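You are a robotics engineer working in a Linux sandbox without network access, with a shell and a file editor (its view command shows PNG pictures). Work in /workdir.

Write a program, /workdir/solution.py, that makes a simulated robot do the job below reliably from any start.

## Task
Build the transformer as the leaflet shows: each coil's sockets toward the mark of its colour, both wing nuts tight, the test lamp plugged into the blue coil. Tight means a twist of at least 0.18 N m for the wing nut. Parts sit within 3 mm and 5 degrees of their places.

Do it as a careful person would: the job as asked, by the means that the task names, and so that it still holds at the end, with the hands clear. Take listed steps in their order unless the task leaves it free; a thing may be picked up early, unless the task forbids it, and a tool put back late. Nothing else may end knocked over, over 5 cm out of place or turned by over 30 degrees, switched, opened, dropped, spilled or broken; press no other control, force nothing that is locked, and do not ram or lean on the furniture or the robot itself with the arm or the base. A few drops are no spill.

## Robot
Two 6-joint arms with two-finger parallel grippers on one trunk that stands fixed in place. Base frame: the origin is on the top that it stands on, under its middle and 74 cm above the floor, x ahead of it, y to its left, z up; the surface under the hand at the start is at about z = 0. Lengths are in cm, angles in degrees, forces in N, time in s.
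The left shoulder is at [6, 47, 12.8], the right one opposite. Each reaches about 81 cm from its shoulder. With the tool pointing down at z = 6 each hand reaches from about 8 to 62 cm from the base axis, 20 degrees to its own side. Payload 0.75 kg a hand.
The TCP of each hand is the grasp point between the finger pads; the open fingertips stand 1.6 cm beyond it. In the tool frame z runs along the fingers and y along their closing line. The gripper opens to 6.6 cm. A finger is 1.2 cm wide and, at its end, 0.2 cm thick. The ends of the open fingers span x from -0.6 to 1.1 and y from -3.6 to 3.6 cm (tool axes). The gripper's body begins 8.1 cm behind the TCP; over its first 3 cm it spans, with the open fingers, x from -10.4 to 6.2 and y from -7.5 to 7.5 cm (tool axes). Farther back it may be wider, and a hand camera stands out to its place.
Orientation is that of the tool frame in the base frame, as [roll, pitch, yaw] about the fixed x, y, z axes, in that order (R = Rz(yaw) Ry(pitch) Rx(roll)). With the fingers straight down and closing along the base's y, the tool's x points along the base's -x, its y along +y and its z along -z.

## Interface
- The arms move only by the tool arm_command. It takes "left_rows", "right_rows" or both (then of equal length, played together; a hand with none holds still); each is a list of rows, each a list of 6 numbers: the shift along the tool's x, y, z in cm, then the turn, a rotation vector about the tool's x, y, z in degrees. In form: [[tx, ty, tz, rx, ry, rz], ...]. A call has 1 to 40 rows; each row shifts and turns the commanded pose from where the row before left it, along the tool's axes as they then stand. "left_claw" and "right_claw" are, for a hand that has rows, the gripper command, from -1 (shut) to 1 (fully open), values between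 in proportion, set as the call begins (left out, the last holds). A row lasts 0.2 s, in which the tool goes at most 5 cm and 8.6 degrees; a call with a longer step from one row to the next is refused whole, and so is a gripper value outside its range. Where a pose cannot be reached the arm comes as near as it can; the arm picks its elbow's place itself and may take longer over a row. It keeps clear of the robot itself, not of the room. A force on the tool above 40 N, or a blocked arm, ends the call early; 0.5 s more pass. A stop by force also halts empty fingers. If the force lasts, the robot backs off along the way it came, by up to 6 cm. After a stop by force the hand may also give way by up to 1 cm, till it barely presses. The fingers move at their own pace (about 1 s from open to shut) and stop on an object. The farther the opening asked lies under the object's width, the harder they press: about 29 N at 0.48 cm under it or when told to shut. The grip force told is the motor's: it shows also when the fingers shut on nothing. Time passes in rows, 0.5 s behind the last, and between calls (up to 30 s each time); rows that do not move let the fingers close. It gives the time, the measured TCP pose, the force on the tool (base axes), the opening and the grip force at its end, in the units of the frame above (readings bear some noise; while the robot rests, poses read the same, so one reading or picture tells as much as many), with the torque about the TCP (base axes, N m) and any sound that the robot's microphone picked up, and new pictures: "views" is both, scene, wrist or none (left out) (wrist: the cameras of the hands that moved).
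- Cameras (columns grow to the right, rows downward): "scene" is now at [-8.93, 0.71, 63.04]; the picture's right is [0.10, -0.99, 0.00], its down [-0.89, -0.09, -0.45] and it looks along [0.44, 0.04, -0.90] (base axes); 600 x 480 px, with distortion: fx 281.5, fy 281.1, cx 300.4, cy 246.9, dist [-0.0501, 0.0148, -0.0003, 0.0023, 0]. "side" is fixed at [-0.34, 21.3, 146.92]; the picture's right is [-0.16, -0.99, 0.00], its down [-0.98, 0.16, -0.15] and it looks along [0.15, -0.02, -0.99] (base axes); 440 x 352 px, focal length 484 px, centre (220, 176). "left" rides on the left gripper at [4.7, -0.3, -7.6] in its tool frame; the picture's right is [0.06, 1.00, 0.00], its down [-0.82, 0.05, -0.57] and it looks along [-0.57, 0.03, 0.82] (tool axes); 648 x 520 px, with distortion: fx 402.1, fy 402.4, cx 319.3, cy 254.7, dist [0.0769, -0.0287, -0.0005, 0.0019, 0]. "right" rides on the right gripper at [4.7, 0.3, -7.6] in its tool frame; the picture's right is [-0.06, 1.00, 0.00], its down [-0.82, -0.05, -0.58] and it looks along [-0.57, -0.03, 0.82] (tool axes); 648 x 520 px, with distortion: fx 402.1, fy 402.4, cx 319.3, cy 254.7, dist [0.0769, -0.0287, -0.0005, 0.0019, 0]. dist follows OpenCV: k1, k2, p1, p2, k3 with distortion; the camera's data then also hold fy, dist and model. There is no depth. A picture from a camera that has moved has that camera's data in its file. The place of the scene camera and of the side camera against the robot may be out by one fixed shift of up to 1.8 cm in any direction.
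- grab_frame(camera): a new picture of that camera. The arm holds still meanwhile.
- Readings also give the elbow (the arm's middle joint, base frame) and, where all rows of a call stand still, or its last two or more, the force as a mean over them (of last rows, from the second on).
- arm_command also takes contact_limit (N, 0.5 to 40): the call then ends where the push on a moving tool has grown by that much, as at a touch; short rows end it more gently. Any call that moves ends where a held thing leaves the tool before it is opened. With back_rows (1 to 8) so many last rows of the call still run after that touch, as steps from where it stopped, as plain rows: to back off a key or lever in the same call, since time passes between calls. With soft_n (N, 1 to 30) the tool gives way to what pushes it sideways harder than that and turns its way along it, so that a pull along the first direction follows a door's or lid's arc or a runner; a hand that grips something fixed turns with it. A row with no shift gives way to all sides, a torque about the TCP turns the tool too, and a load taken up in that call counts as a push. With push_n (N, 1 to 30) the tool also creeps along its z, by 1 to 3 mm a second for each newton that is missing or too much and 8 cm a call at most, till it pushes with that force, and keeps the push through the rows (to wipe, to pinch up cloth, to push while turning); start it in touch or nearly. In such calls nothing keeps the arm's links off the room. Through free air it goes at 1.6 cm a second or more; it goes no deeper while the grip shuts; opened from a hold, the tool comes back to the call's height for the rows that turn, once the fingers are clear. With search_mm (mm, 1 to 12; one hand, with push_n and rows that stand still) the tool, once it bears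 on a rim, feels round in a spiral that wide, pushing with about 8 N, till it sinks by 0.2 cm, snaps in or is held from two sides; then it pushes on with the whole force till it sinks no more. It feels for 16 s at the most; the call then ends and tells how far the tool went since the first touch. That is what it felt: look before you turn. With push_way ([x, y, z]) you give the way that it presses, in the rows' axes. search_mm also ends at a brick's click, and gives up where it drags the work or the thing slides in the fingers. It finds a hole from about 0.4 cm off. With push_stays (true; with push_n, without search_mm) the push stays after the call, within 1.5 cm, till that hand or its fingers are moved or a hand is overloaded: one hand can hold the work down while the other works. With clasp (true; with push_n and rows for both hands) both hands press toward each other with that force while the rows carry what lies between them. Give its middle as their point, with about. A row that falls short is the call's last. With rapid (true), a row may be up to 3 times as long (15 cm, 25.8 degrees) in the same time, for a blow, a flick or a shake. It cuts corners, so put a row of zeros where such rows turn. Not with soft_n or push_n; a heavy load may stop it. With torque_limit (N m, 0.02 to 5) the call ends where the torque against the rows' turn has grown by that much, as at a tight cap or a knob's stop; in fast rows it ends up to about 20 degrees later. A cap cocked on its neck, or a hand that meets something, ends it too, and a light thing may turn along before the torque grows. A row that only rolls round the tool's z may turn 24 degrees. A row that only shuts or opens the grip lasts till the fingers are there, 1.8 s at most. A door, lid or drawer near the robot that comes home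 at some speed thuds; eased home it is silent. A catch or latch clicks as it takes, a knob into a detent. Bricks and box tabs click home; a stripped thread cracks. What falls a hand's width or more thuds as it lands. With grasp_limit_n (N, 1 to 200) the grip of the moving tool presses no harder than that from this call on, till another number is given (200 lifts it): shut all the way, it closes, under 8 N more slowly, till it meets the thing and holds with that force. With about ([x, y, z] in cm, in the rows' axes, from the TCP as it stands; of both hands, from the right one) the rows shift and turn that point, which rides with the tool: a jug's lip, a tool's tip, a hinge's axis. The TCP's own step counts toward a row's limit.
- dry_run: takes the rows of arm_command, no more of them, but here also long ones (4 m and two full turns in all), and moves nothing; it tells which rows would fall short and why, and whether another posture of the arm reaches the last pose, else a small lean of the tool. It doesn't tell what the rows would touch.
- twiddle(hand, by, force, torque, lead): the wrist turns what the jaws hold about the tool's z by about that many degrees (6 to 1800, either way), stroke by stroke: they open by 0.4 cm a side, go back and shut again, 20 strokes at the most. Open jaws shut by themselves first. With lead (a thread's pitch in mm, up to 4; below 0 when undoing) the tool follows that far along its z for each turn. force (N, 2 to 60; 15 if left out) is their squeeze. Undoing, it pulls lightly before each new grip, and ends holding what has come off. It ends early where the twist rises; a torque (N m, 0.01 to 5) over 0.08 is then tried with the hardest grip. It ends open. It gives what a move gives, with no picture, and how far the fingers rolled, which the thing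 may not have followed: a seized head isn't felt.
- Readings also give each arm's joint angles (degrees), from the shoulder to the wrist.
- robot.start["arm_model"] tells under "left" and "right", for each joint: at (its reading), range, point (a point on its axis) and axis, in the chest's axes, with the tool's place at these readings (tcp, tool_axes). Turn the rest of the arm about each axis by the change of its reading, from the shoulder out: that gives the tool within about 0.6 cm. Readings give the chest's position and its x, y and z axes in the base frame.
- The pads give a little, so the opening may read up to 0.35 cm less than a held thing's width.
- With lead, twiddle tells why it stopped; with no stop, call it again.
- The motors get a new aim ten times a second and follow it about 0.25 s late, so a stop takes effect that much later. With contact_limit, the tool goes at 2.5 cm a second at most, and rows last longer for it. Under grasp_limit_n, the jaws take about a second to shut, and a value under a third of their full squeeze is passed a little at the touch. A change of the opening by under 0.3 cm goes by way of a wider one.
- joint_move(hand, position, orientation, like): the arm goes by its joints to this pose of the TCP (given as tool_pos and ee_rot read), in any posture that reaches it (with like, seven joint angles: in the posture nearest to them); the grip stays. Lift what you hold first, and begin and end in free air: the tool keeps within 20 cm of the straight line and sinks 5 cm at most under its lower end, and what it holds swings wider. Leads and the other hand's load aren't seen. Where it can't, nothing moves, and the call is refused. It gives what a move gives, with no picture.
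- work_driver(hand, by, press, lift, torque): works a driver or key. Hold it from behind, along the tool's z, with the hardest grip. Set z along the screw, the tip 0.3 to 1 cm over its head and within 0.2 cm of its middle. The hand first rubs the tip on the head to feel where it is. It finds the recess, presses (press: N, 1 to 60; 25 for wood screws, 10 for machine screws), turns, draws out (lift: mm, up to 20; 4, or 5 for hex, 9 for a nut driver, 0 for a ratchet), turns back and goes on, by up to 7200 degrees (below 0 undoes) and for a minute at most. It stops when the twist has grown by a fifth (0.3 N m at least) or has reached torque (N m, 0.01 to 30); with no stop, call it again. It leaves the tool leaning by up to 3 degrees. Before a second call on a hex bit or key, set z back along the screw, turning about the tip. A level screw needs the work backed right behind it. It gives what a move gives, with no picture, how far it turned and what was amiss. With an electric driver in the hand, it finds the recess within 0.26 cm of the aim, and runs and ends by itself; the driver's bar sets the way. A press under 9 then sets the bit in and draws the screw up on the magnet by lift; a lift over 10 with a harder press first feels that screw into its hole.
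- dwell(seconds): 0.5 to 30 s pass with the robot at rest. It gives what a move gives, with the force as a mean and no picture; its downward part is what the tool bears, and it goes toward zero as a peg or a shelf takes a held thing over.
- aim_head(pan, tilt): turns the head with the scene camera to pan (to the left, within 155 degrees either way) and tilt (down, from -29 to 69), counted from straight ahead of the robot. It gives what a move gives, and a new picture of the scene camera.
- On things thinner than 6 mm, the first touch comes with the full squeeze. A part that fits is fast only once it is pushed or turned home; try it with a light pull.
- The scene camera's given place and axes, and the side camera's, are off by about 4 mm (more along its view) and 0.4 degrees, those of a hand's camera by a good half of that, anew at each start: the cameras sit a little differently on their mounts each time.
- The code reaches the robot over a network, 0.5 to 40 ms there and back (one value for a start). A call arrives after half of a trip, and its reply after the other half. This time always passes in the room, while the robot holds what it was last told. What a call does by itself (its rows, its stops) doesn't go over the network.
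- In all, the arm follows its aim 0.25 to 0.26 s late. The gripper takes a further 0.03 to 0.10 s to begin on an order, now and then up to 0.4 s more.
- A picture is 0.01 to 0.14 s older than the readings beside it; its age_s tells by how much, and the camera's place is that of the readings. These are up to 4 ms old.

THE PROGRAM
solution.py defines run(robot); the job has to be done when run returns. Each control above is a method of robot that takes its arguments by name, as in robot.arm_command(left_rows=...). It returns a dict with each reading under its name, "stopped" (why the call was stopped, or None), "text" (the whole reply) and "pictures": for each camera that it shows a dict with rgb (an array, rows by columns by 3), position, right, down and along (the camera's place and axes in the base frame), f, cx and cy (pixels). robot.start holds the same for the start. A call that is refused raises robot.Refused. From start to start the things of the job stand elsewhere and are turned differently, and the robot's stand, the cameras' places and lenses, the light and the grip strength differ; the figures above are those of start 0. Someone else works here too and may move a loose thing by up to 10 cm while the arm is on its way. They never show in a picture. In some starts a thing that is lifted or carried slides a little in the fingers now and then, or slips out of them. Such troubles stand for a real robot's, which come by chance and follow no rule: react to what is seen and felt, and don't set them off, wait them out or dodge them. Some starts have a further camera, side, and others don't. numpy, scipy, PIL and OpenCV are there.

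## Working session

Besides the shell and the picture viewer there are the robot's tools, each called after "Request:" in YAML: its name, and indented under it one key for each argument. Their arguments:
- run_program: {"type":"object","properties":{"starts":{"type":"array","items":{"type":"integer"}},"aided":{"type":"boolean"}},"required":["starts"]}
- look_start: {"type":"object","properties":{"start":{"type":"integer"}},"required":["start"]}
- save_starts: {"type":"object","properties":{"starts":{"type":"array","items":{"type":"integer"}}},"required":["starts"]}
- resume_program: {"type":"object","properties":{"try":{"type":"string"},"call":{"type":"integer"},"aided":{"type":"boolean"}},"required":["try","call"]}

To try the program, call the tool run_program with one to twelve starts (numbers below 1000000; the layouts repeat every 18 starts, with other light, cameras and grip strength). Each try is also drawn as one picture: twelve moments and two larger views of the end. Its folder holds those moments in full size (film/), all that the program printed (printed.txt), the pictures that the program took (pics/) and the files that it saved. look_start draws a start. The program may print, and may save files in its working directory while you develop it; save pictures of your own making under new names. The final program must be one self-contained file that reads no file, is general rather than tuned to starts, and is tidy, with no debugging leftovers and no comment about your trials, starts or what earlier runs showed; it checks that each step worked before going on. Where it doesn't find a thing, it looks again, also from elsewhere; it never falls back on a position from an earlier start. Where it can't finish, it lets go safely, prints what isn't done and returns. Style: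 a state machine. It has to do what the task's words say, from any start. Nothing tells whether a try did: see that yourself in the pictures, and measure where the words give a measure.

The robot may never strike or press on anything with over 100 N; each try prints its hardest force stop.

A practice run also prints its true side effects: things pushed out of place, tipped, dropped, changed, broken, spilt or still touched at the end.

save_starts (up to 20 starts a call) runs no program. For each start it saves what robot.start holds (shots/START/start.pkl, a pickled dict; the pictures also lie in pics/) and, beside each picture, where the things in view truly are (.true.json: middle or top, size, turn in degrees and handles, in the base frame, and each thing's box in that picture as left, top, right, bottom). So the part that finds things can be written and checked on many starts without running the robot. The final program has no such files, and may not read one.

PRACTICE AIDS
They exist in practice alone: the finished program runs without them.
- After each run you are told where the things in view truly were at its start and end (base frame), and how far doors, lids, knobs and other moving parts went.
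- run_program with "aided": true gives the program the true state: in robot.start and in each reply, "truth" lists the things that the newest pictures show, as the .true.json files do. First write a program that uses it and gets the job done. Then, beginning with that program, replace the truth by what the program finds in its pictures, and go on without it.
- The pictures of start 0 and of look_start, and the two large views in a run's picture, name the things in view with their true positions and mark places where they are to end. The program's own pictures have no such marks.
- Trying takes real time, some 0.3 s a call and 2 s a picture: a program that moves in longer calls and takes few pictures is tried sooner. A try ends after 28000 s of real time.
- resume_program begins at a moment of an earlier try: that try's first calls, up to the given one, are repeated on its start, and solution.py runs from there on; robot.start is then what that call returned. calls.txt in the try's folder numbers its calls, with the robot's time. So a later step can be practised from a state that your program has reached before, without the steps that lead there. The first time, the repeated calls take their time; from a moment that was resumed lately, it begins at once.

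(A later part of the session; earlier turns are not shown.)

```bash
cd /workdir; sed -n 1,420p solution.py
```

```text
"""Builds the demountable transformer: core, coils, yoke, clamp bar, wing nuts, test lamp.

Every part has an edge model. Each picture is fitted with these models and refines one common estimate
of the parts' poses, the cameras' mounts and the arms' errors. A state machine picks each part, checks
it in the hand, sets it in by small felt steps and checks its seat. Units: cm, degrees, N.
"""
import collections
import contextlib
import itertools
import operator

import cv2
import numpy as np
from scipy.spatial.transform import Rotation

# ------------------------------------------------------------------------------------------ geometry

X, Y, Z = np.eye(3)
DOWN = np.diag([-1.0, 1.0, -1.0])
CORNERS = np.array(list(itertools.product((0, 1), repeat=3)))


def rot(axis, degrees=1.0):
    return cv2.Rodrigues(np.radians(np.asarray(axis, float) * degrees))[0]


def rotvec(R):
    return Rotation.from_matrix(R).as_rotvec(degrees=True)


def pose(p=(0, 0, 0), R=np.eye(3)):
    T = np.eye(4)
    T[:3, :3], T[:3, 3] = R, p
    return T


def turned(yaw):
    return pose(R=rot(Z, yaw))


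def inv(T):
    return pose(-T[:3, :3].T @ T[:3, 3], T[:3, :3].T)


def apply(T, points):
    return np.asarray(points, float) @ T[:3, :3].T + T[:3, 3]


def norm(v):
    return np.linalg.norm(v, axis=-1)


def unit(v):
    return v / np.maximum(norm(v), 1e-9)[..., None]


def wrap(degrees, period=360):
    return (degrees + period / 2) % period - period / 2


def yaw_of(T):
    return np.degrees(np.arctan2(T[1, 0] - T[0, 1], T[0, 0] + T[1, 1]))


def tilt_of(T):
    return np.degrees(np.arccos(np.clip(T[2, 2], -1, 1)))


def nudged(T, step):
    """T shifted by step[:3] and turned about its own origin by step[3:], both in the outer axes."""
    return pose(T[:3, 3] + step[:3], rot(step[3:]) @ T[:3, :3])


def gap(A, B):
    """The step that takes pose B to pose A."""
    return np.r_[A[:3, 3] - B[:3, 3], rotvec(A[:3, :3] @ B[:3, :3].T)]


def shifted(T, shift):
    return pose(T[:3, 3] + shift, T[:3, :3])


def raised(T, height):
    return shifted(T, height * Z)


def lever(offset):
    """Maps a step of a rigid body about one point to the same step about a point that far off."""
    x, y, z = np.radians(offset)
    M = np.eye(6)
    M[:3, 3:] = [[0, z, -y], [-z, 0, x], [y, -x, 0]]
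    return M


def both(R):
    """Turns both halves of a step."""
    M = np.zeros((6, 6))
    M[:3, :3] = M[3:, 3:] = R[:3, :3]
    return M


def spread(shift, turn):
    """Standard deviations of a step, from one number or three for each half."""
    return np.r_[np.ones(3) * shift, np.ones(3) * turn]


# -------------------------------------------------------------------------------------------- models

CONVEX, CONCAVE, SMOOTH, FLANK = range(4)
RED, BLUE, DARK, BRIGHT = range(4)


class Shape:
    """A thing as short pieces of its edges, spots of its colour, and the boxes that it fills."""

    def __init__(self, spacing=0.45, symmetric=True):
        self.spacing, self.symmetric = spacing, symmetric
        self.pieces, self.spots, self.boxes = [], [], []

    def piece(self, point, along, face1, face2, bevel=0.0, weight=1.0, sign=0, kind=CONVEX):
        self.pieces.append(np.r_[point, along, face1, face2, bevel, weight, sign, kind])

    def line(self, a, b, face1, face2, bevel=0.0, weight=1.0, sign=0, kind=CONVEX):
        length = norm(b - a)
        count, margin = max(1, round(length / self.spacing)), min(0.3, (0.1 + bevel) / length)
        for t in margin + (1 - 2 * margin) * (np.arange(count) + 0.5) / count:
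            self.piece(a + t * (b - a), (b - a) / length, face1, face2, bevel, weight, sign, kind)

    def solid(self, lo, hi):
        self.boxes.append([np.minimum(lo, hi), np.maximum(lo, hi)])

    def prism(self, outline, axis, start, end, bevel=0.04, weight=1.0, foot=0.5):
        """A counterclockwise outline drawn out along an axis; foot weighs the edges that it stands on."""
        w, u, v = np.roll(np.eye(3), -axis, 0)
        corners = [a * u + b * v for a, b in outline]
        following = corners[1:] + corners[:1]
        sides = [unit(np.cross(q - p, w)) for p, q in zip(corners, following)]
        for i, (p, q) in enumerate(zip(corners, following)):
            for level, cap in ((start, -w), (end, w)):
                low = min(cap[2], sides[i][2]) < -0.5
                self.line(p + level * w, q + level * w, sides[i], cap, bevel, weight * (foot if low else 1))
            ridge = (p + start * w, p + end * w, sides[i - 1], sides[i])
            if np.cross(sides[i - 1], sides[i]) @ w > 0:
                self.line(*ridge, bevel, weight)
            else:
                self.line(*ridge, 0, 0.3 * weight, kind=CONCAVE)

    def block(self, lo, hi, bevel=0.04, weight=1.0, foot=0.5):
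        self.solid(lo, hi)
        (x0, y0, z0), (x1, y1, z1) = self.boxes[-1]
        self.prism([(x0, y0), (x1, y0), (x1, y1), (x0, y1)], 2, z0, z1, bevel, weight, foot)

    def patch(self, centre, u, v, weight=1.0, sign=0):
        """A flat rectangle with half sides u and v; sign is 1 if it is darker than its ground, -1 if lighter."""
        corners = np.array(centre) + [-u - v, u - v, u + v, v - u]
        face = unit(np.cross(u, v))
        for a, b in zip(corners, np.roll(corners, -1, 0)):
            self.line(a, b, face, face, 0, weight, sign)

    def ring(self, centre, radius, sign=0, weight=1.0, count=12, face=Z, rim=False):
        """A level circle: a drawn one or a hole, or the rim of a cylinder."""
        for angle in np.arange(count) * 2 * np.pi / count:
            out = np.array([np.cos(angle), np.sin(angle), 0])
            self.piece(centre + radius * out, np.cross(face, out), face, out if rim else face, 0, weight, sign)

    def rod(self, y, z0, z1, r0, r1=None, spacing=None, weight=1.0):
        """The two flanks of an upright cylinder or cone."""
        r1 = r1 or r0
        count = max(1, round((z1 - z0) / (spacing or self.spacing)))
        for t, way in itertools.product((np.arange(count) + 0.5) / count, (1, -1)):
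            self.piece([0, y, z0 + t * (z1 - z0)], way * Z, way * (r1 - r0) / (z1 - z0) * X, Z,
                       r0 + t * (r1 - r0), weight, kind=FLANK)
        r = 0.85 * min(r0, r1)
        self.solid([-r, y - r, z0], [r, y + r, z1])

    def bulb(self, profile, weight):
        """A round body on the z axis, from pairs of level and radius, that shows by its outline alone."""
        slopes = [(r1 - r0) / (z1 - z0) for (z0, r0), (z1, r1) in zip(profile, profile[1:])]
        for (z0, r0), (z1, r1), below, above in zip(profile, profile[1:], slopes, slopes[1:] + [-99]):
            self.rod(0, z0, z1, r0, r1)
            for out in (rot(Z, angle) @ X for angle in range(0, 360, 15)):
                self.piece(z1 * Z + r1 * out, np.cross(Z, out), unit(out - below * Z), unit(out - above * Z),
                           weight=weight, kind=SMOOTH)

    def paint(self, colour, xs, ys, z):
        self.spots += [[x, y, z, colour] for x in xs for y in ys]

    def done(self):
        self.pieces, self.spots = np.array(self.pieces), np.array(self.spots, float).reshape(-1, 4)
        self.boxes = np.array(self.boxes, float).reshape(-1, 2, 3)
        self.points = self.pieces[:, :3]
        self.lo, self.hi = self.boxes[:, 0].min(0), self.boxes[:, 1].max(0)
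        self.middle, self.radius = (self.lo + self.hi) / 2, norm(self.points[:, :2]).max()
        self.frame, self.weight = frame_points(self.boxes), self.edges(np.array([10, 10, 30]))[:, 6].sum()
        return self

    def edges(self, eye):
        """Rows of point, direction, weight and sign for the edge pieces that an eye can see."""
        point, along, face1, face2 = (self.pieces[:, i:i + 3] for i in (0, 3, 6, 9))
        bevel, weight, sign, kind = self.pieces[:, 12:].T
        view = unit(eye - point)
        less, more = np.sort([(face1 * view).sum(1), (face2 * view).sum(1)], 0)
        across, outward = unit(np.cross(along, view)), face1 + face2
        skyline, flank = less < 0.03, kind == FLANK
        bulge = np.where(skyline[:, None], across * np.sign((across * outward).sum(1))[:, None], unit(outward))
        lean = face1[:, :1] * along[:, 2:] * view[:, 2:] / np.maximum(norm(view[:, :2]), 1e-6)[:, None]
        radial = lean * unit(view * [1, 1, 0]) + np.sqrt(np.maximum(1 - lean ** 2, 0)) * across
        point = point + bevel[:, None] * np.where(flank[:, None], radial, bulge - outward)
        along = np.where(flank[:, None], unit(along + radial * face1[:, :1]), along)
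        crease = ~flank & ~skyline & ((face1 * face2).sum(1) < 0.9)
        weight = weight * np.where(crease, np.where(bevel > 0.12, 0.1, 0.5), 1)
        shown = np.choose(kind.astype(int), [more > 0.12, less > 0.1, skyline & (more > 0), np.abs(lean[:, 0]) < 1])
        shown &= (np.abs((along * view).sum(1)) < 0.97) & (weight > 0)
        rows = np.c_[point, along, weight, sign][shown]
        return rows[~hidden(self.boxes, eye, rows[:, :3])]


def hidden(boxes, eye, points, margin=-0.03):
    """Which points lie behind the boxes for an eye."""
    ray = (points - eye + 1e-9)[:, None]
    t0, t1 = (boxes[:, 0] - margin - eye) / ray, (boxes[:, 1] + margin - eye) / ray
    enter, leave = np.minimum(t0, t1).max(2), np.maximum(t0, t1).min(2)
    return ((enter < leave) & (leave > 0) & (enter < 1 - 0.1 / norm(ray))).any(1)


def distance(boxes, points, which=np.min):
    """How far the nearest of the points, or another, is from the boxes; below zero inside one."""
    outside = np.maximum(boxes[:, 0] - points[:, None], points[:, None] - boxes[:, 1])
    return which((norm(np.maximum(outside, 0)) + np.minimum(outside.max(2), 0)).min(1))


def frame_points(boxes, spacing=1.0):
    """Points along the boxes' edges."""
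    found = []
    for (lo, hi), axis in itertools.product(boxes, range(3)):
        ticks = [np.linspace(a, b, 2 + (i == axis) * int((b - a) / spacing)) for i, (a, b) in enumerate(zip(lo, hi))]
        found += itertools.product(*ticks)
    return np.unique(found, axis=0)


# The kit's measures. A part's origin is under its middle; built in, its x points away from the marks.
BOARD_TOP, PLATE_TOP = 1.0, 2.8
LIMB, POST, MARK = 3.7, 7.8, np.array([-6.65, 3.7, 0])
CORE_HEIGHT, BAR_LEVEL, BAR_THICKNESS, STUD_TOP = 6.6, 8.6, 0.8, 10.6
SOCKETS = np.array([-4.19, 0, 1.7])
PIN, PIN_LENGTH = 0.95, 1.35


def board_shape():
    s = Shape(1.2)
    s.block([-13, -30, -1], [13, 30, 0], 0.15, 0.3, 0.3)
    s.patch([0, 0, 0], 12.61 * X, 29.61 * Y, 0.7, 1)
    return s.done()


def stand_shape():
    s = Shape(0.7, symmetric=False)
    s.block([-7.5, -10, -1.5], [5, 10, 0], 0.3, 0.5, 0)
    s.spacing = 0.45
    for k in (1, -1):
        s.block([-2.18, k * 4.77, 0], [2.18, k * 6.38, 1.99], 0.08, 1, 0.3)
        s.block([k * 1.07, -4.85, 0], [k * 1.62, 4.85, 0.74], 0.05, 0.7, 0.3)
        s.rod(k * POST, 0.3, 8.56, 0.515)
        s.rod(k * POST, 8.56, STUD_TOP - 0.15, 0.29, spacing=0.3)
        s.ring([0, k * POST, 8.56], 0.515, weight=0.5, rim=True)
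        s.ring([0, k * POST, STUD_TOP + 0.02], 0.22, weight=0.5, count=8, rim=True)
        s.patch(MARK * [1, k, 1], 0.755 * X, 2.505 * Y, 2)
    return s.done()


def core_shape():
    s, h = Shape(), CORE_HEIGHT
    s.prism([(-4.7, 0), (4.7, 0), (4.7, h), (2.7, h), (2.7, 1.98), (-2.7, 1.98), (-2.7, h), (-4.7, h)], 0, -1, 1)
    s.solid([-1, -4.7, 0], [1, 4.7, 2])
    for k in (1, -1):
        s.solid([-1, k * LIMB - 1, 0], [1, k * LIMB + 1, h])
        s.rod(k * LIMB, h, h + 0.35, 0.245, spacing=0.15)
    return s.done()


def coil_shape(colour):
    s = Shape(symmetric=False)
    s.block([-2.6, -2.6, 3.9], [2.6, 2.6, 4.19], foot=0)
    s.block([-2.6, -2.6, 0], [2.6, 2.6, 0.3], weight=0.3, foot=1)
    s.solid([-2.4, -2.4, 0], [2.4, 2.4, 4.1])
    s.patch([0, 0, 4.19], 1.075 * X, 1.075 * Y, 1, 1)
    s.block([-5.29, -2.19, 0], [-2.4, 2.19, 1.7], 0.08)
    s.patch([-5.29, 0, 0.79], -1.81 * Y, 0.565 * Z, 1, -1)
    for k in (1, -1):
        s.ring(SOCKETS + k * PIN * Y, 0.2, 1)
        s.ring(SOCKETS + k * PIN * Y, 0.37, -1)
    s.paint(colour, (-1.8, 1.8), (-1.8, 0, 1.8), 4.2)
    s.paint(colour, (-4.8,), (-1.7, 0, 1.7), 1.7)
    return s.done()


def yoke_shape():
    s = Shape()
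    s.block([-1, -4.7, 0], [1, 4.7, 2])
    for k, way in itertools.product((1, -1), repeat=2):
        s.ring([0, k * LIMB, 1 + way], 0.295, 1, 1.5, face=way * Z)
    return s.done()


def bar_shape():
    s = Shape(0.6)
    s.block([-1, -9, 0], [1, 9, BAR_THICKNESS])
    for k in (1, -1):
        s.ring([0, k * POST, BAR_THICKNESS], 0.355, weight=1.5)
    s.paint(DARK, (0,), np.linspace(-8, 8, 9), BAR_THICKNESS)
    return s.done()


def nut_shape():
    s = Shape(0.3)
    s.rod(0, 0, 1.19, 0.81, 0.65)
    s.ring([0, 0, 0.03], 0.81, weight=0.4, count=16, face=-Z, rim=True)
    s.ring([0, 0, 1.19], 0.65, count=16, rim=True)
    s.ring([0, 0, 1.19], 0.335, weight=1.5)
    for radius, count in ((0.335, 12), (0.81, 20)):
        s.ring([0, 0, 0], radius, count=count, face=-Z)
    for k in (1, -1):
        s.block([-0.15, k * 0.6, 0.35], [0.15, k * 1.7, 2.02], 0.125, foot=1)
    s.paint(BRIGHT, (0,), (-1.4, -0.9, 0.9, 1.4), 2)
    return s.done()


def lamp_shape():
    s = Shape(0.35)
    s.prism([(-0.86, -1.8), (0.86, -1.8), (0.86, 1.8), (-0.86, 1.8)], 2, 0, 1.81, 0.19, foot=1)
    s.solid([-0.82, -1.76, 0.04], [0.82, 1.76, 1.77])
    s.rod(0, 1.81, 2.34, 0.5, spacing=0.2)
    s.ring([0, 0, 1.81], 0.5, count=20, face=-Z, rim=True)
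    s.bulb([(2.34, 0.4), (2.77, 0.575), (3.18, 0.583), (3.6, 0.3)], 0.5)
    for k in (1, -1):
        s.rod(k * PIN, 0.2 - PIN_LENGTH, 0, 0.16, weight=0.4)
    s.paint(BRIGHT, (-0.4, 0.4), (-1.3, -0.8, 0.8, 1.3), 1.8)
    return s.done()


def rests_shape():
    s = Shape()
    for y in (5, -5):
        s.block([-2, y - 0.4, -0.8], [2, y + 0.4, 0])
    return s.done()


def holder_shape():
    s = Shape()
    s.block([-1.5, -2.5, -1.65], [1.5, 2.5, -0.05], 0.1)
    for k in (1, -1):
        s.ring([0, k * PIN, -0.05], 0.24, 1, 1.5)
    return s.done()


SHAPES = {"stand": stand_shape(), "board": board_shape(), "bar rests": rests_shape(), "lamp holder": holder_shape(),
          "red coil": coil_shape(RED), "blue coil": coil_shape(BLUE), "clamp bar": bar_shape(), "core": core_shape(),
          "yoke": yoke_shape(), "lamp": lamp_shape(), "first nut": nut_shape(), "second nut": nut_shape()}
NUTS = ("first nut", "second nut")
PARTS = ("red coil", "blue coil", "clamp bar", "core", "yoke", "lamp", *NUTS)
FIXTURES = {"clamp bar": "bar rests", "lamp": "lamp holder"}
SCENERY = ("board", "bar rests")

# How each kind of part may lie once it has fallen over; the nearer to being set up again, the earlier.
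# A nut that is let go at its first slant rights itself.
TOPPLED = {"core": [rot(Y, 90)], "bar": [], "yoke": [rot(X, 90), rot(Y, 90)],
           "coil": [rot(X, 90), rot(X, -90), rot(Y, 90), rot(Y, 180)],
           "nut": [rot(Y, 34), *(rot(X, roll) @ rot(Y, 90) for roll in (0, 20, -20)), rot(Y, 124), rot(Y, 180)],
           "lamp": [rot(Y, 90), rot(X, 90), rot(X, 130)]}


def kind_of(name):
    return name.split()[-1]


def attitudes(name):
    """The poses in which a part lies on level ground, with its middle over the origin. The lamp can't stand."""
    shape, turns = SHAPES[name], [np.eye(3)] * (name != "lamp") + TOPPLED[kind_of(name)]
    return [pose([*(-R @ shape.middle)[:2], -(np.r_[shape.frame, shape.points] @ R[2]).min()], R) for R in turns]


def finger_outline(width, side):
    """A finger's outline as the hand's camera sees it, in the tool frame: down the back, up the front."""
    corners = np.array([[-3.03, 0.79, -6.45], [-0.138, 0, 1.617], [0.863, 0, 1.617], [0.863, 0.15, 1.617],
                        [1.775, 2.189, -3.0]])
    return (corners + width / 2 * Y) * [1, side, 1]


def finger_edges(width):
    """Edge rows (as Shape.edges gives them) of both fingers."""
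    rows = []
    for side in (1, -1):
        top, back, front, outer, base = finger_outline(width, side)
        for a, b, count in ((top, back, 18), (back, front, 6), (outer, (outer + base) / 2, 12)):
            for t in np.linspace(0.15, 0.88, count):
                rows.append(np.r_[a + t * (b - a), -side * unit(b - a), 1, 1])
    return np.array(rows)


def hand_boxes(width):
    """The room that a hand takes up, in the tool frame."""
    boxes = [[[-3.5, -7.5, -20], [3.5, 7.5, -8.1]], [[-10.4, -2.5, -14], [-3.5, 2.5, -8.1]],
             [[3.5, -1.5, -12], [6.2, 1.5, -7.3]]]
    for z0, z1, x0, x1, thick in ((0.8, 1.6, -0.45, 1.05, 0.5), (0, 0.8, -0.7, 1.2, 0.85),
                                  (-1, 0, -1.1, 1.4, 1.3), (-2, -1, -1.45, 1.6, 1.75),
                                  (-4.5, -2, -2.3, 2.1, 2.4), (-8.1, -4.5, -3.3, 3.0, 2.6)):
        boxes += [[[x0, width / 2, z0], [x1, width / 2 + thick, z1]],
                  [[x0, -width / 2 - thick, z0], [x1, -width / 2, z1]]]
    return np.array(boxes)


# ------------------------------------------------------------------------------------------ pictures

class View:
    """One picture with its camera's model. Points are in the camera's frame."""

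    def __init__(self, camera, picture):
        self.camera, self.image = camera, np.asarray(picture["rgb"]).astype(np.float32)
        u, _, v = np.linalg.svd(np.array([picture["right"], picture["down"], picture["along"]], float).T)
        self.told = pose(picture["position"], u @ v)
```

```bash
cd /workdir; sed -n 420,860p solution.py
```

```text
        self.told = pose(picture["position"], u @ v)
        self.focal = np.array([picture["f"], picture.get("fy", picture["f"])])
        self.centre = np.array([picture["cx"], picture["cy"]])
        self.dist = np.array(picture.get("dist", np.zeros(5)), float)
        self.size = np.array(self.image.shape[1::-1])
        self.covered = np.zeros(self.image.shape[:2], np.uint8)
        self.cache = {}

    def pixel(self, points):
        flat = np.clip(points[..., :2] / np.maximum(points[..., 2:], 0.3), -1.8, 1.8)
        (x, y), (k1, k2, p1, p2, k3) = np.moveaxis(flat, -1, 0), self.dist
        r = np.minimum(x * x + y * y, 2.0)
        gain = 1 + r * (k1 + r * (k2 + r * k3))
        bent = [x * gain + 2 * p1 * x * y + p2 * (r + 2 * x * x), y * gain + p1 * (r + 2 * y * y) + 2 * p2 * x * y]
        return np.stack(bent, -1) * self.focal + self.centre

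    def project(self, T, rows):
        """Pixels and picture normals of a thing's edge rows, and the pixels' change with a step of its pose T."""
        points = apply(T, rows[:, :3])
        pixels = self.pixel(points)
        along = unit(self.pixel(points + 0.01 * rows[:, 3:6] @ T[:3, :3].T) - pixels)
        depth = np.maximum(points[:, 2:], 0.3)
        slope = np.zeros((len(rows), 2, 3))
        slope[:, [0, 1], [0, 1]] = self.focal / depth
        slope[:, :, 2] = -self.focal * points[:, :2] / depth ** 2
        swing = np.radians(np.cross((points - T[:3, 3])[:, None], slope))
        return pixels, along[:, ::-1] * [-1, 1], np.concatenate([slope, swing], 2)

    def shows(self, points, fingers=False):
        """Which points fall into the picture and aren't behind the camera's own fingers."""
        pixels = self.pixel(points)
        inside = (points[:, 2] > 2) & (pixels > 4).all(1) & (pixels < self.size - 5).all(1)
        if not fingers:
            inside[inside] = self.at(self.covered, pixels[inside]) == 0
        return inside

    def at(self, layer, pixels, *which):
        column, row = np.moveaxis(np.clip(pixels + 0.5, 0, self.size - 1).astype(np.int32), -1, 0)
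        return layer[(*which, row, column)]

    def cover_fingers(self, mount, width):
        self.covered[:] = 0
        for side in (1, -1):
            corners = apply(inv(mount), finger_outline(width, side))
            outline = self.pixel(np.concatenate([np.linspace(a, b, 8) for a, b in zip(corners, corners[1:])]))
            far = outline[-1] + 8 * (outline[-1] - outline[-3])
            outline = np.r_[outline, [far, [far[0], 2000], [outline[0, 0], 2000]]]
            cv2.fillPoly(self.covered, [np.round(outline).astype(np.int32)], 1)
        self.covered = cv2.dilate(self.covered, np.ones((11, 11), np.uint8))
        self.cache = {}

    def nearest_edges(self, pixels, normals, signs, sigma):
        """For each pixel: offset of the likeliest edge along its normal, trust in it, and how well it fits."""
        reach = int(2.5 * np.max(sigma) + 3)
        offsets, taps = np.arange(-reach, reach + 1), np.linspace(-2.4, 2.4, 4)
        grid = (pixels[:, None, None] + offsets[:, None, None] * normals[:, None, None]
                + taps[:, None] * (normals[:, ::-1] * [1, -1])[:, None, None])
        colours = cv2.remap(self.image, grid.reshape(len(pixels), -1, 2).astype(np.float32), None,
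                            cv2.INTER_LINEAR, borderMode=cv2.BORDER_REPLICATE)
        colours = colours.reshape(*grid.shape[:3], 3).mean(2)
        change = (colours[:, 2:] - colours[:, :-2]) / 2
        strength = np.sqrt((change ** 2).mean(2)) * (signs[:, None] * change.sum(2) >= 0)
        before, here, after = strength[:, :-2], strength[:, 1:-1], strength[:, 2:]
        peak = (here > before) & (here >= after)
        place = offsets[2:-2] + peak * 0.5 * (before - after) / np.minimum(before - 2 * here + after, -1e-6)
        contrast = (here / (1.2 + 0.025 * colours[:, 2:-2].mean(2))) ** 2
        merit = peak * contrast / (1 + contrast) * np.sqrt(here / np.maximum(here.max(1, keepdims=True), 1e-6))
        merit *= np.exp(-0.5 * (place / np.reshape(sigma, (-1, 1))) ** 2)
        best = np.arange(len(pixels)), merit.argmax(1)
        return place[best], merit[best] / (merit.sum(1) + 0.1), merit[best]

    def layers(self, blur):
        """Pictures of edge strength in eight directions, then of the four colours, for coarse searches."""
        if blur not in self.cache:
            smooth = cv2.GaussianBlur(self.image, (0, 0), 0.7)
            grey = smooth.mean(2)
            dx, dy = (cv2.Sobel(smooth, -1, i, 1 - i) / 8 for i in (1, 0))
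            xx, xy, yy = (dx * dx).mean(2), (dx * dy).mean(2), (dy * dy).mean(2)
            layers = []
            for angle in np.arange(8) * np.pi / 8:
                c, s = np.float32([np.cos(angle), np.sin(angle)])
                across = np.maximum(c * c * xx + 2 * c * s * xy + s * s * yy, 0)
                excess = np.maximum(np.sqrt(across) - 2 * np.sqrt(np.maximum(xx + yy - across, 0)), 0)
                contrast = (excess / (1.5 + 0.03 * grey)) ** 2 * (self.covered == 0)
                layer = cv2.dilate(contrast / (1 + contrast), np.ones((2 * blur + 1,) * 2, np.uint8))
                layer = cv2.GaussianBlur(layer, (0, 0), blur)
                layers.append(layer - 0.6 * cv2.blur(layer, (12 * blur + 1,) * 2))
            red, green, blue = np.moveaxis(smooth, 2, 0)
            ground = np.percentile(grey[self.covered == 0], 90) + 1
            for measure in ((red - np.maximum(green, blue)) / (red + 20) / 0.45,
                            (blue - np.maximum(red, green)) / (blue + 20) / 0.3,
                            (0.45 - grey / ground) / 0.15, (grey / ground - 0.55) / 0.25):
                layers.append(np.clip(measure, 0, 1))
            layers = np.array(layers, np.float32)
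            layers[:, self.covered > 0] = layers[:, [0, -1]] = layers[:, :, [0, -1]] = 0.05
            self.cache[blur] = layers
        return self.cache[blur]

    def support(self, pixels, normals, weights, blur):
        """How much edge there is under each of many placings of the same edge pieces."""
        direction = np.round(np.arctan2(normals[:, 1], normals[:, 0]) * 8 / np.pi).astype(int) % 8
        return self.at(self.layers(blur), pixels, direction) @ weights / weights.sum()

    def colour(self, pixels, colours, blur):
        return self.at(self.layers(blur), pixels, 8 + np.asarray(colours, int)).mean(-1)


# -------------------------------------------------------------------------------------------- belief

HANDS = ("left", "right")
OTHER = dict(zip(HANDS, HANDS[::-1]))
JOINT_ERRORS = np.array([1.0, 0.8, 1.0, 2.0, 2.0, 3.0])
ARM_RESIDUE = spread(0.06, 0.15)
READING_NOISE = spread(0.012, 0.02)
PICTURE_ERROR = spread(0.012, 0.08)
FRESH, FRESH_STAND = spread([0.4, 0.4, 0.02], [0.1, 0.1, 4]), spread([3, 3, 0.02], [0.1, 0.1, 4])
LEANING = spread(0.6, [12, 12, 8])
CORE_PLAY = (0.08, 0.08, 0.6)
FOUND, CONVINCED, CERTAIN = 0.5, 0.15, 0.45
BLURS = (8, 5, 3, 2)
DRAWS = np.random.default_rng(0).normal(size=(30000, 7)).astype(np.float32)
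DRAWS[0] = 0


def seen(name, fits):
    """Whether a picture's fits, each a share of edges found and their weight, show a thing."""
    return name in fits and fits[name][0] >= FOUND


def pooled(fits, names):
    """The mean fit of some things and their whole weight."""
    shares, weights = np.reshape([fits[name] for name in names if name in fits], (-1, 2)).T
    return shares @ weights / max(weights.sum(), 1e-9), weights.sum()


class Belief:
    """One Gaussian estimate of the things' poses, the cameras' mounts and the errors of the arms' readings.

    Poses come with their change for a step of the whole estimate. A held thing is kept in its tool's frame.
    """

    def __init__(self, arms, mounts):
        self.arms, self.holder, self.known, self.ghosts = arms, {}, set(), []
        self.value, sigmas = {"scene": np.zeros(6)}, [spread(1.0, 0.5)]
        for hand in HANDS:
            self.value.update({(hand, "joints"): np.zeros(6), (hand, "residue"): np.zeros(6),
                               (hand, "mount"): mounts[hand]})
            sigmas += [JOINT_ERRORS, ARM_RESIDUE, spread(0.25, 0.25)]
        self.value.update({name: np.eye(4) for name in SHAPES})
        self.slot = {key: slice(6 * i, 6 * i + 6) for i, key in enumerate(self.value)}
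        self.cov = np.diag(np.r_[np.concatenate(sigmas), np.zeros(6 * len(SHAPES))] ** 2)
        self.still = np.zeros(len(self.cov))

    def entry(self, key, step=None):
        change, value = np.zeros((6, len(self.cov))), self.value[key]
        change[:, self.slot[key]] = np.eye(6)
        if step is not None:
            value = value + step[self.slot[key]] if value.ndim == 1 else nudged(value, step[self.slot[key]])
        return value, change

    def shift(self, step):
        self.value = {key: self.entry(key, step)[0] for key in self.value}

    @staticmethod
    def chain(outer, inner):
        (A, dA), (B, dB) = outer, inner
        return A @ B, lever(A[:3, :3] @ B[:3, 3]) @ dA + both(A) @ dB

    @staticmethod
    def between(frame, thing):
        (A, dA), (B, dB) = frame, thing
        return inv(A) @ B, both(A).T @ (dB - lever(B[:3, 3] - A[:3, 3]) @ dA)

    def tool(self, hand, step=None):
        arm = self.arms[hand]
        (joints, d_joints), (residue, d_residue) = (self.entry((hand, k), step) for k in ("joints", "residue"))
        return nudged(arm.reading, arm.jacobian @ joints + residue), arm.jacobian @ d_joints + d_residue

    def reading_error(self, hand, jacobian):
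        return jacobian @ self.value[hand, "joints"] + self.value[hand, "residue"]

    def camera(self, view, step=None):
        if view.camera in HANDS:
            return self.chain(self.tool(view.camera, step), self.entry((view.camera, "mount"), step))
        error, change = self.entry("scene", step)
        return nudged(view.told, error), change

    def thing(self, name, step=None):
        if name in HANDS:
            return self.tool(name, step)
        own = self.entry(name, step)
        return self.chain(self.tool(self.holder[name], step), own) if name in self.holder else own

    def __getitem__(self, name):
        return self.thing(name)[0]

    def relative(self, name, base):
        return inv(self[base]) @ self[name]

    def restate(self, key, value, change):
        """Makes an entry a function of the present estimate."""
        self.value[key] = value
        rows = change @ self.cov
        corner = rows @ change.T
        self.cov[self.slot[key]], self.cov[:, self.slot[key]] = rows, rows.T
        self.cov[self.slot[key], self.slot[key]] = corner

    def leeway(self, sigmas, axes):
        """The covariance of one step that several entries share, each by a matrix of its own."""
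        ways = np.zeros((len(self.cov), 6))
        for key, matrix in axes.items():
            ways[self.slot[key]] = matrix
        return ways * np.square(sigmas) @ ways.T

    def loosen(self, key, sigmas):
        self.cov = self.cov + self.leeway(sigmas, {key: np.eye(6)})

    def work(self):
        """The stand and the parts that rest on it."""
        parts = self.known.intersection(PARTS).difference(self.holder)
        return ["stand"] + [name for name in parts if distance(
            np.array([[SHAPES["stand"].lo, SHAPES["stand"].hi]]), self.relative(name, "stand")[None, :3, 3]) < 0]

    def sway(self, shift, turn):
        """The covariance of the work sliding on the board as one."""
        axes = {name: lever(self[name][:3, 3] - self["stand"][:3, 3]) for name in self.work()}
        return self.leeway(spread([shift, shift, 0], [0, 0, turn]), axes)

    def jostled(self, touched):
        """Allows for the work having been pushed, and for its parts having shifted within their play."""
        self.cov = self.cov + self.sway(0.04, 0.3)
        for name in self.work()[1:]:
            self.loosen(name, spread([0.025, 0.025, 0], [0, 0, 0.8]) * (2.5 if name == touched else 1))
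        if touched == "core":
            T, change = self.between(self.thing("stand"), self.thing("core"))
            self.tell(change[[0, 1, 5]], -np.r_[T[:2, 3], wrap(yaw_of(T), 180)], CORE_PLAY)

    def mount(self, name, base, place, sigmas):
        """Starts a lying thing's estimate afresh, at a place on another thing or, without one, in the base frame."""
        fixed = place, np.zeros((6, len(self.cov)))
        self.holder.pop(name, None)
        self.known.add(name)
        self.restate(name, *(self.chain(self.thing(base), fixed) if base else fixed))
        self.cov += self.leeway(sigmas, {name: lever(-self[name][:3, :3] @ SHAPES[name].middle)})

    def forget(self, name):
        self.detach(name)
        self.known.discard(name)

    def attach(self, name, hand):
        self.restate(name, *self.between(self.tool(hand), self.thing(name)))
        self.holder[name] = hand

    def detach(self, name):
        self.restate(name, *self.thing(name))
        self.holder.pop(name, None)

    def tell(self, change, error, sigmas):
        """Takes in a measurement: change @ step should equal error."""
        rows = change @ self.cov
        gain = np.linalg.solve(rows @ change.T + np.diag(np.square(sigmas)), rows).T
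        self.shift(gain @ error)
        self.cov -= gain @ rows

    def moved(self, hand, step):
        """What the joints' errors don't explain is forgotten as the hand moves on."""
        kept = np.exp(-norm(step[:3]) / 15 - norm(step[3:]) / 90)
        value, change = self.entry((hand, "residue"))
        self.restate((hand, "residue"), kept * value, kept * change)
        self.loosen((hand, "residue"), ARM_RESIDUE * np.sqrt(1 - kept ** 2) + READING_NOISE * step.any())

    def blockers(self, view, step=None):
        """Boxes and poses in the camera's frame of all that may hide something."""
        into = inv(self.camera(view, step)[0])
        found = {name: (SHAPES[name].boxes, into @ self.thing(name, step)[0]) for name in self.known - {"board"}}
        for hand in set(HANDS) - {view.camera}:
            found[hand] = hand_boxes(self.arms[hand].width) + [[-0.2], [0.2]], into @ self.tool(hand, step)[0]
        return found

    def visible(self, view, names, step=None):
        """The edge rows that the picture should show of each of these things."""
        blockers, camera, found = self.blockers(view, step), self.camera(view, step), {}
        for name in names:
            T = self.between(camera, self.thing(name, step))[0]
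            rows = finger_edges(self.arms[name].width) if name in HANDS else SHAPES[name].edges(inv(T)[:3, 3])
            rows = rows[view.shows(apply(T, rows[:, :3]), fingers=name in HANDS)]
            for other, (boxes, B) in blockers.items():
                if other != name and name not in HANDS and len(rows):
                    rows = rows[~hidden(boxes, inv(B)[:3, 3], apply(inv(B) @ T, rows[:, :3]))]
            if len(rows) >= 8:
                found[name] = rows
        return found

    def refine(self, view, names, step, sigmas):
        """Fits the things' edges from a first step on. Gives the step, its information, and each thing's fit."""
        information, fits, size = np.zeros_like(self.cov), {}, len(self.cov)
        for turn, sigma in enumerate(sigmas):
            if turn in (0, len(sigmas) - 2):
                edges = self.visible(view, names, step)
            information, pull, camera, fits = np.zeros((size, size)), np.zeros(size), self.camera(view, step), {}
            for name, rows in edges.items():
                T, change = self.between(camera, self.thing(name, step))
                pixels, normals, slopes = view.project(T, rows)
                offset, trust, merit = view.nearest_edges(pixels, normals, rows[:, 7], sigma)
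                A, weight = np.einsum("ni,nij->nj", normals, slopes), rows[:, 6] * trust / sigma ** 2
                H = A.T @ (A * weight[:, None])
                damping = np.linalg.inv(np.eye(6) + H * PICTURE_ERROR ** 2)
                information += change.T @ damping @ H @ change
                pull += change.T @ damping @ A.T @ (weight * offset)
                fits[name] = (merit @ rows[:, 6] / rows[:, 6].sum(), rows[:, 6].sum())
            step = self.cov @ np.linalg.solve(np.eye(size) + information @ self.cov, pull + information @ step)
        return step, information, fits

    def first_steps(self, view, names, count):
        """Starts for a fit, from a search, coarse to fine, over the main ways in which the estimate may be wrong."""
        edges, camera, parts = self.visible(view, names), self.camera(view), []
        if not edges or not count:
            return [self.still] * bool(edges)
        for name, rows in edges.items():
            T, change = self.between(camera, self.thing(name))
            pixels, normals, slopes = view.project(T, rows)
            parts.append((pixels, normals, slopes @ change, rows[:, 6]))
        total = sum(map(len, edges.values()))
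        some = np.linspace(0, total - 1, min(total, 160)).astype(int)
        pixels, normals, slopes, weights = (np.concatenate(part)[some] for part in zip(*parts))
        values, vectors = np.linalg.eigh(self.cov)
        root = vectors * np.sqrt(np.maximum(values, 0))
        across = np.einsum("ni,nij->nj", normals, slopes) @ root * np.sqrt(weights / weights.sum())[:, None]
        _, sizes, ways = np.linalg.svd(across, full_matrices=False)
        if sizes[0] < 1.2:
            return [self.still]
        sizes, basis = sizes[:7] + 1e-6, root @ ways[:7].T
        moves = np.float32(slopes @ basis).reshape(-1, 7).T
        cells = {blur: np.maximum(3 * sizes / blur, 1).prod() for blur in BLURS}
        blurs = [blur for blur, finer in zip(BLURS, BLURS[1:]) if cells[finer] > len(DRAWS) / 4] + [BLURS[-1]]
        trials = 1.2 * DRAWS[:int(50 + 6 * cells[blurs[0]])]
        for blur in blurs:
            placings = np.float32(pixels) + (trials @ moves).reshape(len(trials), -1, 2)
            score, best = view.support(placings, normals, weights, blur) - 0.004 * norm(trials) ** 2, []
            for _ in range(count if blur == blurs[-1] else 30):
                best.append(trials[score.argmax()])
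                score[norm((trials - best[-1]) * sizes) < 2 * blur] = -9
            trials = np.float32(np.array(best)[:, None] + DRAWS[:500] * np.minimum(0.7 * blur / sizes, 0.8))
            trials = trials.reshape(-1, 7)
        return [self.still] + [basis @ trial for trial in best]

    def surprise(self, step):
        """The square of a step's length in standard deviations."""
        return step @ np.linalg.solve(self.cov + 1e-6 * np.eye(len(step)), step)

    def attempt(self, view, names, count):
        """The best fit of a group of things, as refine gives it."""
        def merit(result):
            step, _, fits = result
            return sum((fit - 0.3) * weight for fit, weight in fits.values()) - 0.3 * self.surprise(step)

        results = [self.refine(view, names, step, (4, 3, 2, 1.5, 1.2, 1, 1))
                   for step in self.first_steps(view, names, count)]
        return max(results, key=merit, default=(self.still, None, {}))

    def absorb(self, view, names, count, leeways=(), rate=None, enough=0.0):
        """Takes in what the picture shows of those things of a group that fit. Gives each one's fit.

        Unless rate finds the fits good enough, ever wider leeways are tried, each at a penalty, and the best is kept.
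        """
        cov, tried = self.cov, []
        for penalty, leeway in ((0, 0), *leeways):
            self.cov = cov + leeway
            result = self.attempt(view, names, max(count, 6 * bool(penalty)))
            fit, surprise = rate(result[2]) if rate else 0, self.surprise(result[0])
            tried.append((fit - penalty - 0.003 * surprise, self.cov, result))
            if fit > enough and surprise < 12:
                break
        _, self.cov, (step, information, fits) = max(tried, key=lambda item: item[0])
        good = [name for name in fits if seen(name, fits)]
        if good:
            if len(good) < len(fits):
                step, information, better = self.refine(view, good, step, (2, 1.5, 1, 1))
                fits.update(better)
            self.shift(step)
            cov = self.cov @ np.linalg.inv(np.eye(len(step)) + information @ self.cov)
            self.cov = (cov + cov.T) / 2
        return fits

    def observe(self, view, unsure=()):
        """Fits a picture: first the things that lie where they did, then each unsure one by itself."""
        def rate(fits):
            fit, weight = pooled(fits, work)
            return (fit * weight + 10 * FOUND) / (weight + 10)

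        unsure, work = [name for name in unsure if name in self.known], self.work()
        own = {(view.camera, "residue") if view.camera in HANDS else view.camera: np.eye(6)}
        leeways = [(penalty, self.sway(shift, turn) + self.leeway(spread(shift, turn), own))
                   for penalty, shift, turn in ((0.05, 0.15, 0.5), (0.1, 0.6, 1.5))]
        lying = [name for name in SHAPES if name in self.known - {*SCENERY, *unsure, *self.holder}]
        fits = self.absorb(view, lying, 3, leeways, rate, 0.65)
        for name in unsure:
            fits.update(self.absorb(view, [name], 5))
        return fits

    def follow(self, view, name, shift, turn):
        """Fits a held thing. If it fits badly, it may have slid or swung between the fingers. Gives its fit."""
        self.loosen(name, spread([shift, 0.25 * shift, shift], [0.4 * turn, turn, 0.4 * turn]))
        pivot = {name: lever(self.value[name][:3, 3] - Z)}
        leeways = [(penalty, self.leeway(spread([slide, 0, slide], [1.5, swing, 0]), pivot))
                   for penalty, slide, swing in ((0.04, 0.3, 4), (0.07, 0.8, 6), (0.08, 0.5, 15))]
        return self.absorb(view, [name], 8, leeways, lambda fits: pooled(fits, [name])[0], 0.9)

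    def search(self, view, name, rest, area):
        """Likely poses, best first, of a thing that lies like rest, turned any way, within an area (lo, hi)."""
        shape, camera, body = SHAPES[name], self.camera(view)[0], apply(rest, SHAPES[name].points)
        into, level, radius = inv(camera), body[:, 2].min(), norm(body[:, :2]).max()
        small = radius < 2.7
        blur, cell, count = 1 if view.camera == "scene" else 3 - small, max(6.0, radius / 2), 12 if small else 5
        layers, saved = view.layers(blur), view.layers(blur).copy()
        for other, (boxes, T) in self.blockers(view).items():
            for box in boxes + [[-0.15], [0.15]] if other != name and other in PARTS + HANDS else ():
                corners = apply(T, box[CORNERS, range(3)])
                if corners[:, 2].min() > 1 and apply(camera, corners)[:, 2].max() > level + 0.5:
                    blank = np.zeros_like(view.covered)
                    cv2.fillConvexPoly(blank, cv2.convexHull(np.int32(view.pixel(corners))), 1)
                    layers[:, blank > 0] = 0.05
        spots, found = np.c_[shape.spots[:, :3], np.tile(X, (len(shape.spots), 1))], []
        for x, y in itertools.product(*(np.arange(lo + cell / 2, hi + cell / 2, cell) for lo, hi in zip(*area))):
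            grain = 1.6 * blur * norm(apply(into, [x, y, level])) / view.focal[0]
            ticks = np.arange(-cell / 2, cell / 2, grain)
            moves = np.stack(np.meshgrid(ticks, ticks, 0), -1).reshape(-1, 3)
            if not view.shows(apply(into, [x, y, level] + moves)).any():
                continue
            period = 180 if shape.symmetric and tilt_of(rest) < 1 else 360
            for yaw in np.linspace(0, period, int(np.radians(period) * radius / grain / 1.8) + 2)[:-1]:
                W = pose([x, y, 0], rot(Z, yaw)) @ rest
                rows = shape.edges(inv(into @ W)[:3, 3])
                rows = rows[::len(rows) // 90 + 1]
                pixels, normals, slopes = view.project(into @ W, np.r_[rows[:, :6], spots])
                pixels = pixels + np.tensordot(moves @ into[:3, :3].T, slopes[..., :3], (1, 2))
                score = view.support(pixels[:, :len(rows)], normals[:len(rows)], rows[:, 6], blur)
                if len(spots):
                    score *= 0.3 + 0.7 * view.colour(pixels[:, len(rows):], shape.spots[:, 3], blur)
                found.append((score.max(), grain, shifted(W, moves[score.argmax()])))
        layers[:] = saved
```

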